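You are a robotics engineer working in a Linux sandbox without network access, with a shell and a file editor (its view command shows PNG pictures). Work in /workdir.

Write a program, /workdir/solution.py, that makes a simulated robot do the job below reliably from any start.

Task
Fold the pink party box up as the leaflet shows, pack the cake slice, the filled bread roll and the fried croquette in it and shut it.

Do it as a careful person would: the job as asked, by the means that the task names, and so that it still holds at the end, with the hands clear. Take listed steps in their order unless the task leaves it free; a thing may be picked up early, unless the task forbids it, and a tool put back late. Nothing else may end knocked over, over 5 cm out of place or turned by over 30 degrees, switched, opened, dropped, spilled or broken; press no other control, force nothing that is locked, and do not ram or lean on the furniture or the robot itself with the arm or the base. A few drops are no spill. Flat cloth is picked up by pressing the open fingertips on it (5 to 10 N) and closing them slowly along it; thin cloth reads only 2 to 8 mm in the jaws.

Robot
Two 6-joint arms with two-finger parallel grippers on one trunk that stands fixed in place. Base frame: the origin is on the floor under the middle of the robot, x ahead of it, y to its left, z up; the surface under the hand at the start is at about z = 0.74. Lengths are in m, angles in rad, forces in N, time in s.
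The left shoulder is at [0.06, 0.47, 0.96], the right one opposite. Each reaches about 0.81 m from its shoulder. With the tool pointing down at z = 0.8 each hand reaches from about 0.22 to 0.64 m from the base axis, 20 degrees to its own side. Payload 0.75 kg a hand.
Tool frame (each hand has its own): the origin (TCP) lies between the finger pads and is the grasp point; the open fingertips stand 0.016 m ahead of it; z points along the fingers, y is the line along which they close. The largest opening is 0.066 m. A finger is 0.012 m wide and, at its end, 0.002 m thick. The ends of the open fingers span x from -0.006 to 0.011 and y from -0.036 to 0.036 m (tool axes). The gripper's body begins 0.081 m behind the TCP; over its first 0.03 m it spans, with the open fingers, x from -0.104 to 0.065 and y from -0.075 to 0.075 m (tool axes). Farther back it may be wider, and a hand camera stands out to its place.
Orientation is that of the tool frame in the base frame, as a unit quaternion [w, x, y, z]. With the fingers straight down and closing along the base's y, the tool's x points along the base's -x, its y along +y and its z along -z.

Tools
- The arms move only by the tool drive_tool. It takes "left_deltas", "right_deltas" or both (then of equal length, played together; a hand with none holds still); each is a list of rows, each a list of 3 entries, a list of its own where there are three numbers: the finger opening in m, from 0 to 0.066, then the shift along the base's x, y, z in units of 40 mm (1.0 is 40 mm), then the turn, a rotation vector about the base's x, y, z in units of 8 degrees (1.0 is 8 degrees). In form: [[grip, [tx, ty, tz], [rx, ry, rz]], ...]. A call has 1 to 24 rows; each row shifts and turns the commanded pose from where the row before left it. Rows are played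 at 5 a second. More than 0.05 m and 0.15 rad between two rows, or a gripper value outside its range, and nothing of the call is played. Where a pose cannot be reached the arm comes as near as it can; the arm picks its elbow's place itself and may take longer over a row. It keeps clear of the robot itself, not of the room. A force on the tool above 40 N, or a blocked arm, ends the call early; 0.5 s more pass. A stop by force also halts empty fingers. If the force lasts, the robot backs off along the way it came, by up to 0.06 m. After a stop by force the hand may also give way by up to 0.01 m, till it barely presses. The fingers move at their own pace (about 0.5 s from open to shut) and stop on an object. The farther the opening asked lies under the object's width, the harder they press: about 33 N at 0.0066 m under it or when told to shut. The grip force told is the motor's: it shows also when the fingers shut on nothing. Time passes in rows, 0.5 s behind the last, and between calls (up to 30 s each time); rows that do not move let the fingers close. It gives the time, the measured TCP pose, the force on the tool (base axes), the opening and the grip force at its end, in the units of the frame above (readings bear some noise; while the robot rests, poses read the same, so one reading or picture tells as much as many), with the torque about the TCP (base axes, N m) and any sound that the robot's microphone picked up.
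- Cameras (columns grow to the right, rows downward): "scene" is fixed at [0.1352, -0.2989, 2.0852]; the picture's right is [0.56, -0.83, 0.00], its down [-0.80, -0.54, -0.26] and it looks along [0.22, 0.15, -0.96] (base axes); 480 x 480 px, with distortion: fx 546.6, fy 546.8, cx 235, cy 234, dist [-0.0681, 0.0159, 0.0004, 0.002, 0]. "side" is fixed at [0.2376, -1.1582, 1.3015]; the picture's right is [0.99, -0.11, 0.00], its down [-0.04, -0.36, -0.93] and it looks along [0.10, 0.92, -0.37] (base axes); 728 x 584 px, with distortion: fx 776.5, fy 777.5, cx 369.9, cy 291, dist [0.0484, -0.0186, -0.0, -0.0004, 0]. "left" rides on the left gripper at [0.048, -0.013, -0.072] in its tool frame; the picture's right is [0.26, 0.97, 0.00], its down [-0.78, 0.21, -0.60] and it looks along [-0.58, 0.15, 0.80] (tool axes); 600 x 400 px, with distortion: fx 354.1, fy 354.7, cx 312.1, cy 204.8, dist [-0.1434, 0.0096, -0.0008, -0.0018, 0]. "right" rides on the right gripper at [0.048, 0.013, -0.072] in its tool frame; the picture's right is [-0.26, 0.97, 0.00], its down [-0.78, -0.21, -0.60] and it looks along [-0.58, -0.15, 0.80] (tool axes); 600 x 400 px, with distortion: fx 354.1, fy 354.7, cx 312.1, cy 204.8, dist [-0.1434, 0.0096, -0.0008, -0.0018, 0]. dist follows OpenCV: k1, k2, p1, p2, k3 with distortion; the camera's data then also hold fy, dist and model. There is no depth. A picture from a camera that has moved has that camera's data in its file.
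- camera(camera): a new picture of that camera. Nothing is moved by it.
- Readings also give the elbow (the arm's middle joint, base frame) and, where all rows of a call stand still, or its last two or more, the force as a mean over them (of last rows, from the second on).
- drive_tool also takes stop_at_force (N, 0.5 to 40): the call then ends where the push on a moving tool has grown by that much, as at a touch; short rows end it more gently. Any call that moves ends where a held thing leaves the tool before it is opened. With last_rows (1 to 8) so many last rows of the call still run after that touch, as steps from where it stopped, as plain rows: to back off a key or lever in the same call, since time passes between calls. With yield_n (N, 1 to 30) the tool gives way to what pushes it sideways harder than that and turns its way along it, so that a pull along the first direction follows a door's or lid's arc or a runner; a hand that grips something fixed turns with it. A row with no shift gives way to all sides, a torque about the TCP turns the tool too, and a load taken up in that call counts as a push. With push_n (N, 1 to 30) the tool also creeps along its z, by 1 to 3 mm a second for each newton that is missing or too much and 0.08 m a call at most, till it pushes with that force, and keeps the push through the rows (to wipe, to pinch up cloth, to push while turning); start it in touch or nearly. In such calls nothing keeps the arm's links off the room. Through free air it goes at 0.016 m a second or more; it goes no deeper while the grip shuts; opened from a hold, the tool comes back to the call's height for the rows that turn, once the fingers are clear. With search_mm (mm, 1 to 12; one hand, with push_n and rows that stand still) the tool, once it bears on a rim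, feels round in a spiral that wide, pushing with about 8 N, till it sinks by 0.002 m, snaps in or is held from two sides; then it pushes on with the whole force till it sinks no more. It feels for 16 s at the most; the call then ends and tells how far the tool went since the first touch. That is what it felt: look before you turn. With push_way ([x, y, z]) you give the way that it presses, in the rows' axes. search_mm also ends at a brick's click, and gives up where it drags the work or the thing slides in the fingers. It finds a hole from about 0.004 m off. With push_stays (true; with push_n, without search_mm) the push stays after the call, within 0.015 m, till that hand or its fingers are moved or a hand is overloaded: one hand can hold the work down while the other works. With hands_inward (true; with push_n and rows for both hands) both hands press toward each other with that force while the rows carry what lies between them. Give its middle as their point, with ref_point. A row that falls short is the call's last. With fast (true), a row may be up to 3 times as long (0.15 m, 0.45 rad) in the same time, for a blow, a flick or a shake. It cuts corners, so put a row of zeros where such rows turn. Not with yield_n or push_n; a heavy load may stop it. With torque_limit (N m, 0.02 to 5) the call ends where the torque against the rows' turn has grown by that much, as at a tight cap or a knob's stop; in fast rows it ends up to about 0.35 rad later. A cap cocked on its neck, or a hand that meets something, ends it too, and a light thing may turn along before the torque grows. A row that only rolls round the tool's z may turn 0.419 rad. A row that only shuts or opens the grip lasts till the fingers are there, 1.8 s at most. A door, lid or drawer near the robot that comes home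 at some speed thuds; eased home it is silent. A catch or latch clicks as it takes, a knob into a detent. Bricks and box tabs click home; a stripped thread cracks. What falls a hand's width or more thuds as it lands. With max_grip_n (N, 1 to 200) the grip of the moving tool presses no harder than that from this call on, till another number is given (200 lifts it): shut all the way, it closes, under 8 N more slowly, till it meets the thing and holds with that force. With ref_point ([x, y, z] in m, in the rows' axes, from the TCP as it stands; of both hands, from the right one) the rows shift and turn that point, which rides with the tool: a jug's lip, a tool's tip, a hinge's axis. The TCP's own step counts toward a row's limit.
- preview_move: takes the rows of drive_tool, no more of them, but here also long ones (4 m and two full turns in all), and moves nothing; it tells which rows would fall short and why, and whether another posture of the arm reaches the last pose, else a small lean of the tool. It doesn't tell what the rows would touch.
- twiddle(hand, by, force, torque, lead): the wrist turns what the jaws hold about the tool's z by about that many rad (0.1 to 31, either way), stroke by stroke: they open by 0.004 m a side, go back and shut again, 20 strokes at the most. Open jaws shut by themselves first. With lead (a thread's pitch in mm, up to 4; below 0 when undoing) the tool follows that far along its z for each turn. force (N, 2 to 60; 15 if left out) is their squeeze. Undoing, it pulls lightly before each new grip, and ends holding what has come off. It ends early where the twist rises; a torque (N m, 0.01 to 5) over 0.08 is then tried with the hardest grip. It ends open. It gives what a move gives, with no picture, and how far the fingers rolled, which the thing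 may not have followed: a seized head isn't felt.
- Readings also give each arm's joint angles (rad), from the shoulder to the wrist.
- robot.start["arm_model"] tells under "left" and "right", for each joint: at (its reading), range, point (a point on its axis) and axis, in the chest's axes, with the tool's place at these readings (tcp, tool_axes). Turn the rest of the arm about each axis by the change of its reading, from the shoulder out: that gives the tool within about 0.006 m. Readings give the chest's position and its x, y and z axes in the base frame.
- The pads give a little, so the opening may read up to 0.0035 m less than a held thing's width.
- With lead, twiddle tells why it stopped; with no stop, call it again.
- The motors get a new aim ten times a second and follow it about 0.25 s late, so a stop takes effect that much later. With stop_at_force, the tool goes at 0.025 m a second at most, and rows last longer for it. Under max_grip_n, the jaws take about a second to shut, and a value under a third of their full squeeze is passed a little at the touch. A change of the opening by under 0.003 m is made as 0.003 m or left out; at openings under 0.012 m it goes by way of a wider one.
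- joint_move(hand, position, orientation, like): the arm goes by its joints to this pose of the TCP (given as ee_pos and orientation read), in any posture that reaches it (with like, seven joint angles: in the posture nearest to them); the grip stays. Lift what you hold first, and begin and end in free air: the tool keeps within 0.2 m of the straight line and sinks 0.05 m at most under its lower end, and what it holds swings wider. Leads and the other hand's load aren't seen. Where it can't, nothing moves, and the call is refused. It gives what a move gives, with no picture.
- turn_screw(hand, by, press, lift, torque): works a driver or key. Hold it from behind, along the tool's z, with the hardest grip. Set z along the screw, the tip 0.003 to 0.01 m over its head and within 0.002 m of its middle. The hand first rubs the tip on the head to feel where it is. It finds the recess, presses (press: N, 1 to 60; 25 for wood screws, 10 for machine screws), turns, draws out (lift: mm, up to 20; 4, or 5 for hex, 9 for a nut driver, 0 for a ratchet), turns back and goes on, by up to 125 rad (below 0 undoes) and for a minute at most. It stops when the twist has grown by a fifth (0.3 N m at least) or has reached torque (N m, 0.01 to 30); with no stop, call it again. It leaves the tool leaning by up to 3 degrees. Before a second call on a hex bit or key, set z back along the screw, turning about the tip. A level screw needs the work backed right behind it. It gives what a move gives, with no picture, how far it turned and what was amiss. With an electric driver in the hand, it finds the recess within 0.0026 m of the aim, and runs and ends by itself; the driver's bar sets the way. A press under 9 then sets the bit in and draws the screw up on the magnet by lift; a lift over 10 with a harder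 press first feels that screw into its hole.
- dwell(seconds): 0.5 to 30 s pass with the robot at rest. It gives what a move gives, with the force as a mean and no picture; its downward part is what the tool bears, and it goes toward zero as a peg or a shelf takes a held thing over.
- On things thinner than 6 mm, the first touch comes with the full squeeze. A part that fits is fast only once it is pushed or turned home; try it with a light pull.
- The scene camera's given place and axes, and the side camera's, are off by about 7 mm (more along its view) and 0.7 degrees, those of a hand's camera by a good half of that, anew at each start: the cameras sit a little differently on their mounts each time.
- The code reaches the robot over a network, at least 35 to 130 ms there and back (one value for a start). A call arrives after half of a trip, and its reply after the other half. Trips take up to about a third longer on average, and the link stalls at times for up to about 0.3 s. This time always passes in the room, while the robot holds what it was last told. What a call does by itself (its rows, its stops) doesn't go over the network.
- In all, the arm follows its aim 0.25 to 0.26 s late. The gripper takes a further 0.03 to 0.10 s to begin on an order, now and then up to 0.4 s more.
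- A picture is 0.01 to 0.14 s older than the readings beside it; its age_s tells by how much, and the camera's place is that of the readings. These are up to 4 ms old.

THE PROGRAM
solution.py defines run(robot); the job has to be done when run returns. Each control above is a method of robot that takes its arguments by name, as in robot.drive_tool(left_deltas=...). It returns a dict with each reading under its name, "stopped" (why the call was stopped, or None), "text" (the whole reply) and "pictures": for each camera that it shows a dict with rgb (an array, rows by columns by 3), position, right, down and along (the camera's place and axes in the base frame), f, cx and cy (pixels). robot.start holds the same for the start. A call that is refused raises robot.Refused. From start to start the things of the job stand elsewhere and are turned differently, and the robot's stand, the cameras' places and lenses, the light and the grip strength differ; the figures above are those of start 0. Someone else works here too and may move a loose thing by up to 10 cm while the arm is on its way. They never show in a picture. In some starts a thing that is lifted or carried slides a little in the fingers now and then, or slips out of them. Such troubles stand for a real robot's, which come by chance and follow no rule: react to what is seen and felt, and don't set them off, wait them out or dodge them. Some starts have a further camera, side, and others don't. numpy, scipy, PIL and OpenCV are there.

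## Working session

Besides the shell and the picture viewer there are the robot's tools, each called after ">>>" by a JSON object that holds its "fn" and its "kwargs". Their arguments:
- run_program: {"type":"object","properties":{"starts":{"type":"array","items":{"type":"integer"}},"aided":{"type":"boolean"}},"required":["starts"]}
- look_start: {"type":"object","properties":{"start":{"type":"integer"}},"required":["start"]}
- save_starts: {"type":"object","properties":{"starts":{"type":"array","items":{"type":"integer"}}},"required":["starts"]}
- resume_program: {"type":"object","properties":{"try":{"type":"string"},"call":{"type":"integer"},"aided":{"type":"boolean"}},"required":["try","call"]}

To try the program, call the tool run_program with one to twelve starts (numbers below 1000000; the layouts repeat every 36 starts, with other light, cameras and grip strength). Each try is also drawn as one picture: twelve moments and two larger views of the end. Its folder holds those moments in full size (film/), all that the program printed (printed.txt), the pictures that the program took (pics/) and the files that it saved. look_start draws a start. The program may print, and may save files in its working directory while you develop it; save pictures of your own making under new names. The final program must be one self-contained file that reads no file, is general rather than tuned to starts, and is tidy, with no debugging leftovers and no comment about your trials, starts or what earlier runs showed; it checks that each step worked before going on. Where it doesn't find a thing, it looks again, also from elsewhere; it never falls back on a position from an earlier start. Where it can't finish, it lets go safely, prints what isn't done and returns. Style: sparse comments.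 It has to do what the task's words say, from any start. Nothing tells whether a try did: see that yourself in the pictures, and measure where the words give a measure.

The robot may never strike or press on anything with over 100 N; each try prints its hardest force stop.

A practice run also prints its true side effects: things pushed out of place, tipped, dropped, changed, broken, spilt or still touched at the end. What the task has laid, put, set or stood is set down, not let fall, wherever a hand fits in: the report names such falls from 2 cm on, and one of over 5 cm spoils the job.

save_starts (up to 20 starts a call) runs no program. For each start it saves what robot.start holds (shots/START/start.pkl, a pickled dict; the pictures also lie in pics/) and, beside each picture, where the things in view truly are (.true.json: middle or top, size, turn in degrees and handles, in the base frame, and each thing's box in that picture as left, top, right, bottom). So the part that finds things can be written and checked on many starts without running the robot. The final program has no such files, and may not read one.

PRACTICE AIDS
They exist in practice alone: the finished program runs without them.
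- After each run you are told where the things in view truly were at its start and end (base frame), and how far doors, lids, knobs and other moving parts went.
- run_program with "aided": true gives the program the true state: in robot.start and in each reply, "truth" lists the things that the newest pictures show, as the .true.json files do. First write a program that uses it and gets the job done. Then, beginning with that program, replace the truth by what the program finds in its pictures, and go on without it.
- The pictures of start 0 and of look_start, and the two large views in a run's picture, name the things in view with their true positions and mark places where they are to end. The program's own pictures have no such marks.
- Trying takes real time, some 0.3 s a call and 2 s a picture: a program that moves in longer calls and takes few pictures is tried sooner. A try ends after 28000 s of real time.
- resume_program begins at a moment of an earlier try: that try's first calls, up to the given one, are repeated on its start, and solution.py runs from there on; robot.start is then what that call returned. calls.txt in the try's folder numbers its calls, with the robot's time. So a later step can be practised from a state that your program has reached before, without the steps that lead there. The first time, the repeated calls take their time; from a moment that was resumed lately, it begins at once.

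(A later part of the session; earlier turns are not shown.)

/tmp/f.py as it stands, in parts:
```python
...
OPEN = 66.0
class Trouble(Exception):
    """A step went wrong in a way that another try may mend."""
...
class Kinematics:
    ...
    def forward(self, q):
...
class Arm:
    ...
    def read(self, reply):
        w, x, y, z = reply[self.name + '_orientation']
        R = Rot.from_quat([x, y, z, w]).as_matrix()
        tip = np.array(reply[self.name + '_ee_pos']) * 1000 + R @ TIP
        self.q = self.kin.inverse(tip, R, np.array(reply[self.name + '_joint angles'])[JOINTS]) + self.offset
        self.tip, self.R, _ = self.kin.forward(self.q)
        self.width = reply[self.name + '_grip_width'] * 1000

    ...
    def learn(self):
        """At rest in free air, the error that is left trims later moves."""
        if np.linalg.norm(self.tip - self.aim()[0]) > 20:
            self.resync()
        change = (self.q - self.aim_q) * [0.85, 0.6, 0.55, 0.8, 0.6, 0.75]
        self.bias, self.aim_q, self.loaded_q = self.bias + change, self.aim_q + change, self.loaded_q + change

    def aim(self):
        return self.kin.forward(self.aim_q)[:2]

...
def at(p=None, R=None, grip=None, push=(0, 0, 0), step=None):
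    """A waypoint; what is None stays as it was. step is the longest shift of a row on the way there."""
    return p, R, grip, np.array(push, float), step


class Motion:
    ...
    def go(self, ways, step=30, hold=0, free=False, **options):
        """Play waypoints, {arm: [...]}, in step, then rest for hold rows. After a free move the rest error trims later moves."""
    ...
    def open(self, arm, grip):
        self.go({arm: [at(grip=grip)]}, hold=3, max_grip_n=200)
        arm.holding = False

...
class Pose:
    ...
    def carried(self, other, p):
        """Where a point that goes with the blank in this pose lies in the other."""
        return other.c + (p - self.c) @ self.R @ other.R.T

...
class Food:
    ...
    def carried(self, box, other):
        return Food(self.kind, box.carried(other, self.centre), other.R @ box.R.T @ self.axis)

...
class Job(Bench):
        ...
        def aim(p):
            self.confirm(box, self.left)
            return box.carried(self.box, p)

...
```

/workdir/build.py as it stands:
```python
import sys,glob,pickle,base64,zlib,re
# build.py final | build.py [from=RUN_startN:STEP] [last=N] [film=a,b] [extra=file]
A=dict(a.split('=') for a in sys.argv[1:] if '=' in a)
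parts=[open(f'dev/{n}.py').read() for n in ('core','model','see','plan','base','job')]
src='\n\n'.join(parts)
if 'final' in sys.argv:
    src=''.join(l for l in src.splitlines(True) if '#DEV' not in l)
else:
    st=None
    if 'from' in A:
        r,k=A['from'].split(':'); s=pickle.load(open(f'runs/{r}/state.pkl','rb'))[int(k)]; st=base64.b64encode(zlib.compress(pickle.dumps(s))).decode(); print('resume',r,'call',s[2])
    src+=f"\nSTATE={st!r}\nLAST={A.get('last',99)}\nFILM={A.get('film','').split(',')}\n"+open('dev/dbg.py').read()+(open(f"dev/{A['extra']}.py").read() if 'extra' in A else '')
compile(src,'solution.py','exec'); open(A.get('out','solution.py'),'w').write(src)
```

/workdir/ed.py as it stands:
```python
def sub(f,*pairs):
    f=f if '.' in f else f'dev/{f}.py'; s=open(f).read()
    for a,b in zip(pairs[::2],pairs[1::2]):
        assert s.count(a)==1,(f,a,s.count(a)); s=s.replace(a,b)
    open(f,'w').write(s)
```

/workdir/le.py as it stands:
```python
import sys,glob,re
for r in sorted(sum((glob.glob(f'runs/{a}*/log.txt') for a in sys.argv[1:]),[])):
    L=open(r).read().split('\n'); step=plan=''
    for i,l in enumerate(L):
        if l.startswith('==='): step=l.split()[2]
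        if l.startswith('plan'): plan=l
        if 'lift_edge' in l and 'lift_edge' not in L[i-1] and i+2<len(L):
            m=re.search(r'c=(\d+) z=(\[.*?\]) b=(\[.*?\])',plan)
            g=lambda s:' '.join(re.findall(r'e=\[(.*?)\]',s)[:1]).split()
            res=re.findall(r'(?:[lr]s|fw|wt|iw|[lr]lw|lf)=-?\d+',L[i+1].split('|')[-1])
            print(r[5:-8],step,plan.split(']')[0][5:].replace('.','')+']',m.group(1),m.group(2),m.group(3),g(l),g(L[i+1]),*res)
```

```bash
cd /workdir; python3 - <<'E'
from ed import sub
sub('core','''        self.grip, self.holding = min(OPEN, self.width), False
        self.resync()
''','''        self.grip, self.holding = min(OPEN, self.width), False
        self.resync(True)
''','''    def resync(self, hanging=True):
        """Tell the commanded pose from the measured one: the arm hangs from it, but a stop makes them the same."""
        self.aim_q, self.loaded_q, self.push = self.q.copy(), self.q.copy(), np.zeros(3)
        self.command = self.kin.forward(self.q - self.offset + hanging * (self.SAG * self.kin.forward(self.q)[2][2] - self.bias))[:2]
''','''    def commanded(self, q, J):
        return self.kin.forward(q + self.SAG * J[2] - self.bias - self.offset + self.friction * self.slack)[:2]

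    def resync(self, free):
        """Tell the commanded pose from the measured one, which is exact only at rest in free air."""
        self.aim_q, self.loaded_q, self.push, self.synced = self.q.copy(), self.q.copy(), np.zeros(3), free
        self.command = self.commanded(self.q, self.kin.forward(self.q)[2])
''','''    def learn(self):
        """At rest in free air, the error that is left trims later moves."""
        if np.linalg.norm(self.tip - self.aim()[0]) > 20:
            self.resync()
        change = (self.q - self.aim_q) * [0.85, 0.6, 0.55, 0.8, 0.6, 0.75]
''','''    def learn(self, most=22):
        """At rest in free air, the error that is left trims later moves."""
        if not self.synced:
            self.resync(True)
        elif np.linalg.norm(self.tip - self.aim()[0]) > most:
            self.synced = False
            raise Trouble(f'the {self.name} hand is held up')
        change = np.clip(self.bias + (self.q - self.aim_q) * [0.85, 0.6, 0.55, 0.8, 0.6, 0.75], -2.5 * D, 2.5 * D) - self.bias
''','''        p1, R1, _ = self.kin.forward(loaded + self.SAG * J[2] - self.bias - self.offset + self.friction * self.slack)
        p0, R0 = self.command
''','''        (p0, R0), (p1, R1) = self.command, self.commanded(loaded, J)
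''','a.resync(not reply[\'stopped\'])','a.resync(False)')
sub('base','''        self.go({o.arm: [at(planned.carried(self.box, o.p) + Z * 15)] for o in options}, step=25, free=True)
''','''        self.go({o.arm: [at(planned.carried(self.box, o.p) + Z * 15)] for o in options}, step=25)
        for o in options:
            o.arm.learn(12)
''')
sub('job','return [at(way[-1][0] + u * 12 - v * 8, R, grip)] + way[::-1]','return [at(way[-1][0] + u * 13 - v * 10, R, OPEN)] + way[::-1]')
E
awk '/=== step 8/,/#327/' runs/073_start9/log.txt | cut -c1-170 | grep -v "press\|let_go\|open\|shut"; python3 le.py 073 | tail -30
```

```text
=== step 8 raise the front from call 249 cpu 163
goal [418.  20.   2.] m=6
drag [418.  20.   2.] m=21 l:21(things) c=0 z=[0. 0.] b=[-0.1 -1. ] 0
#251 confirm 52/1 at 433,69,-4 err [-1.6  0.8 -0.1] |
  #252 approach l:e=[1 2 0] F=[1 0 2] g=48 |
  #253 pinch l:e=[ 1 -2  2] F=[-2  2  3] g=48 |
  #255 pull l:e=[1 0 0] F=[-6  9  2] g=2 | box=422,17,1
#261 inspect 673/4 at 420,19,1 err [-2.   1.8  0.1] |
plan [420.  19.   1.] m=8 r:13(j7) c=1 z=[0.3 0.2] b=[-0.9  0.3] 0 l:10(things) c=4 z=[ 0.  -0.6] b=[-0.   0.8] 0
#265 confirm 184/0 at 420,18,1 err [-1.7  0.8  0.3] |
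  #266 approach r:e=[-3 -4  0] F=[1 0 2] g=66 l:e=[4 5 1] F=[-1  0  3] g=48 |
  #267 pinch l:e=[1 1 1] F=[-3  4  3] g=48 |
#269 confirm 59/4 at 422,18,2 err [-1.9  0.2  0.5] |
  #270 lift_edge r:e=[-11  20   7] F=[-2 -2  0] g=66 | box=426,21,3
  #271 lift_edge r:e=[-12  21   4] F=[ 0 -1 -4] g=66 | box=426,20,3
  #272 lift_edge r:e=[-1 -1 -2] F=[0 1 3] g=66 |
  #273 raise_front r:e=[-5  7 -4] F=[-6 -9  1] g=66 | box=426,19,3
  #274 raise_front r:e=[ 1  2 -2] F=[ 6  6 -2] g=66 |
#281 inspect 647/77 670/60 729/1 740/1 at 424,21,2 err [-2.3  1.8 -0.6] fw~1(0) wt~-1(0) iw~-1(-0) |
  leaves ls=87(88) rs=76(77)
plan [424.  21.   2.] m=8 r:8(reach) c=9 z=[0.3 0.2] b=[-0.9  0.4] 0 l:9(things) c=4 z=[ 0.  -0.6] b=[-0.   0.8] 0
#285 confirm 148/0 at 425,20,3 err [-1.5  0.5 -0.1] |
  #286 approach r:e=[-2 -3 -1] F=[2 1 3] g=66 l:e=[-11   7  -8] F=[-2  4  3] g=48 |
  #287 pinch l:e=[-7  2 -3] F=[-4  3  3] g=48 | ls=92 lbe=91
#289 confirm 69/5 at 418,18,2 err [-1.9  0.5  0.1] |
  #290 lift_edge r:e=[-14  26   8] F=[-2 -2 -1] g=66 | box=423,22,3
  #291 lift_edge r:e=[-15  27   6] F=[ 0 -1 -3] g=66 |
  #292 lift_edge r:e=[ 0 -2 -1] F=[1 0 3] g=66 | box=424,22,3
  #293 raise_front r:e=[-5  6 -3] F=[ -7 -10   0] g=66 |
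  #294 raise_front r:e=[ 0  1 -1] F=[ 6  6 -2] g=66 | box=424,21,3
#301 inspect 635/52 679/36 721/1 724/1 at 418,27,2 err [-1.4  1.7 -0.1] fw~1(0) wt~-1(0) iw~-1(-0) |
  leaves ls=87(92) rs=78(77)
plan [418.  27.   2.] m=7 r:7(reach) c=1 z=[0.3 0.2] b=[-0.9  0.4] 0 l:9(things) c=4 z=[ 0.  -0.6] b=[-0.   0.8] 0
#305 confirm 175/12 at 418,26,2 err [-1.2  1.4  0.3] |
  #306 approach r:e=[-2 -3  0] F=[0 0 3] g=66 l:e=[ -5   6 -13] F=[ 0 -1  2] g=48 |
  #307 pinch l:e=[ 1  0 -4] F=[-4  2  4] g=48 |
#309 confirm 0/28 at 418,26,2 err [-8.2 -2.6 -2.7] |
#310 confirm 170/0 at 425,30,5 err [-1.3  1.3 -0.1] |
  #311 lift_edge r:e=[1 2 3] F=[-2 -9 -1] g=66 | box=426,31,6
  #312 lift_edge r:e=[ 6 -2  3] F=[ 2 -7 -1] g=66 | fw=10 wt=17 iw=15 box=427,34,7
  #313 lift_edge r:e=[ 0 -1  0] F=[0 2 2] g=66 | fw=-0 wt=3 iw=0 box=427,32,6
  #314 raise_front r:e=[-5  7 -3] F=[ -6 -10   0] g=66 | box=430,33,6
  #315 raise_front r:e=[ 1  1 -1] F=[ 6  6 -1] g=66 |
#322 inspect 511/77 590/2 612/1 618/1 at 428,35,6 err [-1.8  1.5 -0. ] fw~2(0) wt~0(3) iw~1(0) |
  leaves ls=81(81) rs=78(78)
plan [428.  35.   6.] m=4 r:4(reach) c=10 z=[0.4 0.2] b=[-0.9  0.3] 0 l:6(things) c=4 z=[ 0.1 -0.6] b=[-0.1  0.8] 0
#326 confirm 131/3 at 428,34,6 err [-1.9  1.1  0.4] |
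#327 !! stopped in row 3 (left hand): the force on the tool passed its limit at 40 N (the readings are from after the stop); the commanded pose is now the measured one
073_start34 3 [385 115  -4] 13 [-0.1 -0.5] [0.4 0.7] ['2', '-3', '2'] ['20', '5', '5'] ls=7
073_start34 8 [379  22   2] 9 [0.3 0.2] [-0.9  0.4] ['3', '0', '2'] ['-1', '10', '7'] fw=9 wt=32 iw=19
073_start34 10 [ 391 -124   11] 3 [-0.  -0.6] [ 0.5 -0.7] ['2', '1', '-1'] ['-12', '-7', '-1'] rlw=15
073_start34 11 [ 385 -125   -8] 2 [0.2 0.4] [ 0.2 -0.9] ['1', '0', '0'] ['9', '-1', '7'] llw=54
073_start34 12 [ 386 -126   -8] 2 [-0.3 -0.2] [ 0.9 -0.5] ['-1', '0', '0'] ['-15', '-21', '3'] lf=7
073_start35 2 [374 121  13] 2 [-0.1 -0.4] [-0.5  0.8] ['1', '0', '-1'] ['-24', '-19', '-4'] rs=9
073_start35 3 [421  58   3] 2 [0.1 0.4] [ 0.4 -0.9] ['-2', '-2', '0'] ['39', '-17', '8'] ls=13
073_start35 8 [418  18   3] 9 [0.3 0.2] [-0.9  0.4] ['4', '2', '2'] ['-15', '24', '5']
073_start35 8 [422  20   4] 9 [0.3 0.2] [-0.9  0.4] ['2', '2', '1'] ['-5', '16', '8'] fw=7 wt=39 iw=21
073_start35 10 [ 407 -122    3] 5 [-0.  -0.5] [ 0.3 -0.8] ['3', '0', '-1'] ['0', '0', '0'] rlw=44
073_start35 11 [ 409 -120    3] 5 [0.  0.5] [-0.3  0.8] ['-1', '0', '1'] ['5', '0', '5'] llw=49
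073_start35 12 [ 410 -121    2] 1 [-0.2 -0.2] [ 0.9 -0.3] ['2', '0', '0'] ['2', '-5', '5'] lf=50
073_start5 2 [336 169   7] 3 [-0.  -0.6] [-0.4  0.8] ['3', '2', '0'] ['-12', '-7', '-2'] rs=14
073_start5 3 [415  21  12] 5 [-0.   0.6] [-0.5  0.7] ['0', '0', '-1'] ['36', '-10', '8'] ls=13
073_start5 8 [381  22   2] 9 [0.3 0.2] [-0.9  0.4] ['2', '0', '2'] ['-10', '19', '7']
073_start5 8 [383  23   3] 9 [0.3 0.2] [-0.9  0.4] ['1', '3', '3'] ['-5', '16', '10'] fw=10 wt=36 iw=18
073_start5 10 [ 390 -123    2] 4 [-0.1 -0.4] [-0.4  0.9] ['2', '1', '-1'] ['-18', '-13', '-2'] rlw=15
073_start5 11 [ 390 -123    2] 13 [-0.1  0.5] [-0.4  0.8] ['-1', '0', '1'] ['27', '-7', '9'] llw=21
073_start5 12 [ 390 -123    1] 1 [-0.3 -0.2] [ 0.9 -0.3] ['0', '1', '0'] ['0', '-5', '5'] lf=50
073_start6 2 [386 194   3] 7 [-0.  -0.5] [ 0.3 -0.8] ['6', '1', '3'] ['2', '1', '0'] rs=40
073_start6 3 [419  60  -7] 2 [0.2 0.4] [ 0.2 -0.9] ['-2', '1', '0'] ['43', '-20', '5'] ls=10
073_start6 8 [420  21   3] 1 [0.2 0.2] [-0.9  0.3] ['0', '3', '0'] ['-7', '17', '9'] wt=8
073_start6 10 [ 405 -125    1] 5 [-0.  -0.5] [ 0.3 -0.8] ['3', '2', '1'] ['1', '1', '0'] rlw=41
073_start6 11 [ 406 -124    1] 5 [0.  0.5] [-0.3  0.8] ['0', '0', '1'] ['19', '-4', '8'] llw=19
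073_start6 12 [ 407 -125    1] 1 [-0.3 -0.2] [ 0.9 -0.3] ['1', '3', '1'] ['1', '-4', '7'] lf=52
073_start9 2 [396 158  23] 1 [-0.1 -0.3] [-0.7  0.7] ['3', '1', '1'] ['-21', '-23', '-5'] rs=7
073_start9 3 [420  60   2] 2 [0.1 0.4] [ 0.4 -0.9] ['-2', '1', '1'] ['10', '1', '11'] ls=57
073_start9 8 [420  19   1] 1 [0.3 0.2] [-0.9  0.3] ['-11', '20', '7'] ['-12', '21', '4']
073_start9 8 [424  21   2] 9 [0.3 0.2] [-0.9  0.4] ['-14', '26', '8'] ['-15', '27', '6']
073_start9 8 [418  27   2] 1 [0.3 0.2] [-0.9  0.4] ['1', '2', '3'] ['6', '-2', '3'] fw=10 wt=17 iw=15
```

```bash
cd /workdir; cat > st.py <<'E'
# attempts per step
import sys,glob,re
for pat in sys.argv[1:]:
  for d in sorted(glob.glob(f'runs/{pat}_start*')):
    try: L=open(d+'/log.txt').read().split('\n')
    except OSError: continue
    step=-1; n={}; dr={}; tr={}
    for l in L:
        if l.startswith('==='): step=int(l.split()[2])
        elif l.startswith('plan') and step not in (14,15,16) or l.startswith('carry'): n[step]=n.get(step,0)+1
        elif l.startswith('drag'): dr[step]=dr.get(step,0)+1
        elif l.startswith('trying'): tr[step]=tr.get(step,0)+1
    print(d[5:],'DONE' if any(l.startswith('DONE') for l in L) else 'fail','tries',{k:v for k,v in n.items() if v>1},'drags',sum(dr.values()),{k:v for k,v in dr.items() if v>2},'troubles',tr)
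E
python3 st.py 072 073; python3 sim.py 9 8 | uniq -c
```

```text
072_start13 DONE tries {} drags 7 {} troubles {}
072_start29 fail tries {} drags 0 {} troubles {}
072_start3 DONE tries {1: 4, 8: 2} drags 19 {2: 14} troubles {1: 1, 2: 4}
072_start34 fail tries {1: 2, 3: 2} drags 3 {} troubles {3: 5}
072_start5 fail tries {1: 3, 9: 2} drags 7 {} troubles {9: 5}
072_start7 DONE tries {1: 3, 14: 2} drags 6 {} troubles {14: 1}
073_start25 DONE tries {1: 3, 2: 2, 8: 2} drags 6 {} troubles {}
073_start27 DONE tries {1: 3, 2: 2} drags 13 {2: 8} troubles {}
073_start29 DONE tries {1: 3, 2: 2} drags 13 {2: 8} troubles {}
073_start34 DONE tries {1: 2, 2: 2} drags 13 {5: 3} troubles {}
073_start35 DONE tries {2: 2, 8: 2} drags 8 {} troubles {}
073_start5 DONE tries {1: 3, 2: 2, 8: 2} drags 9 {} troubles {}
073_start6 DONE tries {1: 3, 2: 2} drags 5 {} troubles {}
073_start9 fail tries {1: 3, 2: 2, 7: 2, 8: 9} drags 4 {} troubles {7: 1, 8: 6}
      1 --- 9 near 238 right -452
      1 plan [418.  60.  -8.] m=7 r:7(j7) c=0 z=[0.1 0.5] b=[0.1 0.9] 0 l:12(things) c=4 z=[-0.1 -0.4] b=[0.8 0.6] 0
      1 plan [ 408. -125.    2.] m=8 r:16(j7) c=5 z=[0.  0.5] b=[-0.3  0.8] 0 l:8(things) c=9 z=[-0.1 -0.5] b=[ 0.1 -0.8] 0
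      1    ! carry rreach=-1.7
      1 --- 9: drags 6 robot 756s cpu 199s
      1 --- 8 near 234 right -556
      1 plan [418.  60.  -8.] m=7 r:7(j7) c=0 z=[0.1 0.5] b=[0.1 0.9] 0 l:12(things) c=4 z=[-0.1 -0.4] b=[0.8 0.6] 0
      1 plan [ 408. -125.    2.] m=8 r:16(j7) c=5 z=[0.  0.5] b=[-0.3  0.8] 0 l:8(things) c=9 z=[-0.1 -0.5] b=[ 0.1 -0.8] 0
      1    ! carry rreach=-1.8
      1 --- 8: drags 6 robot 735s cpu 195s
```

```bash
cd /workdir; python3 build.py
```

```text
(no output)
```

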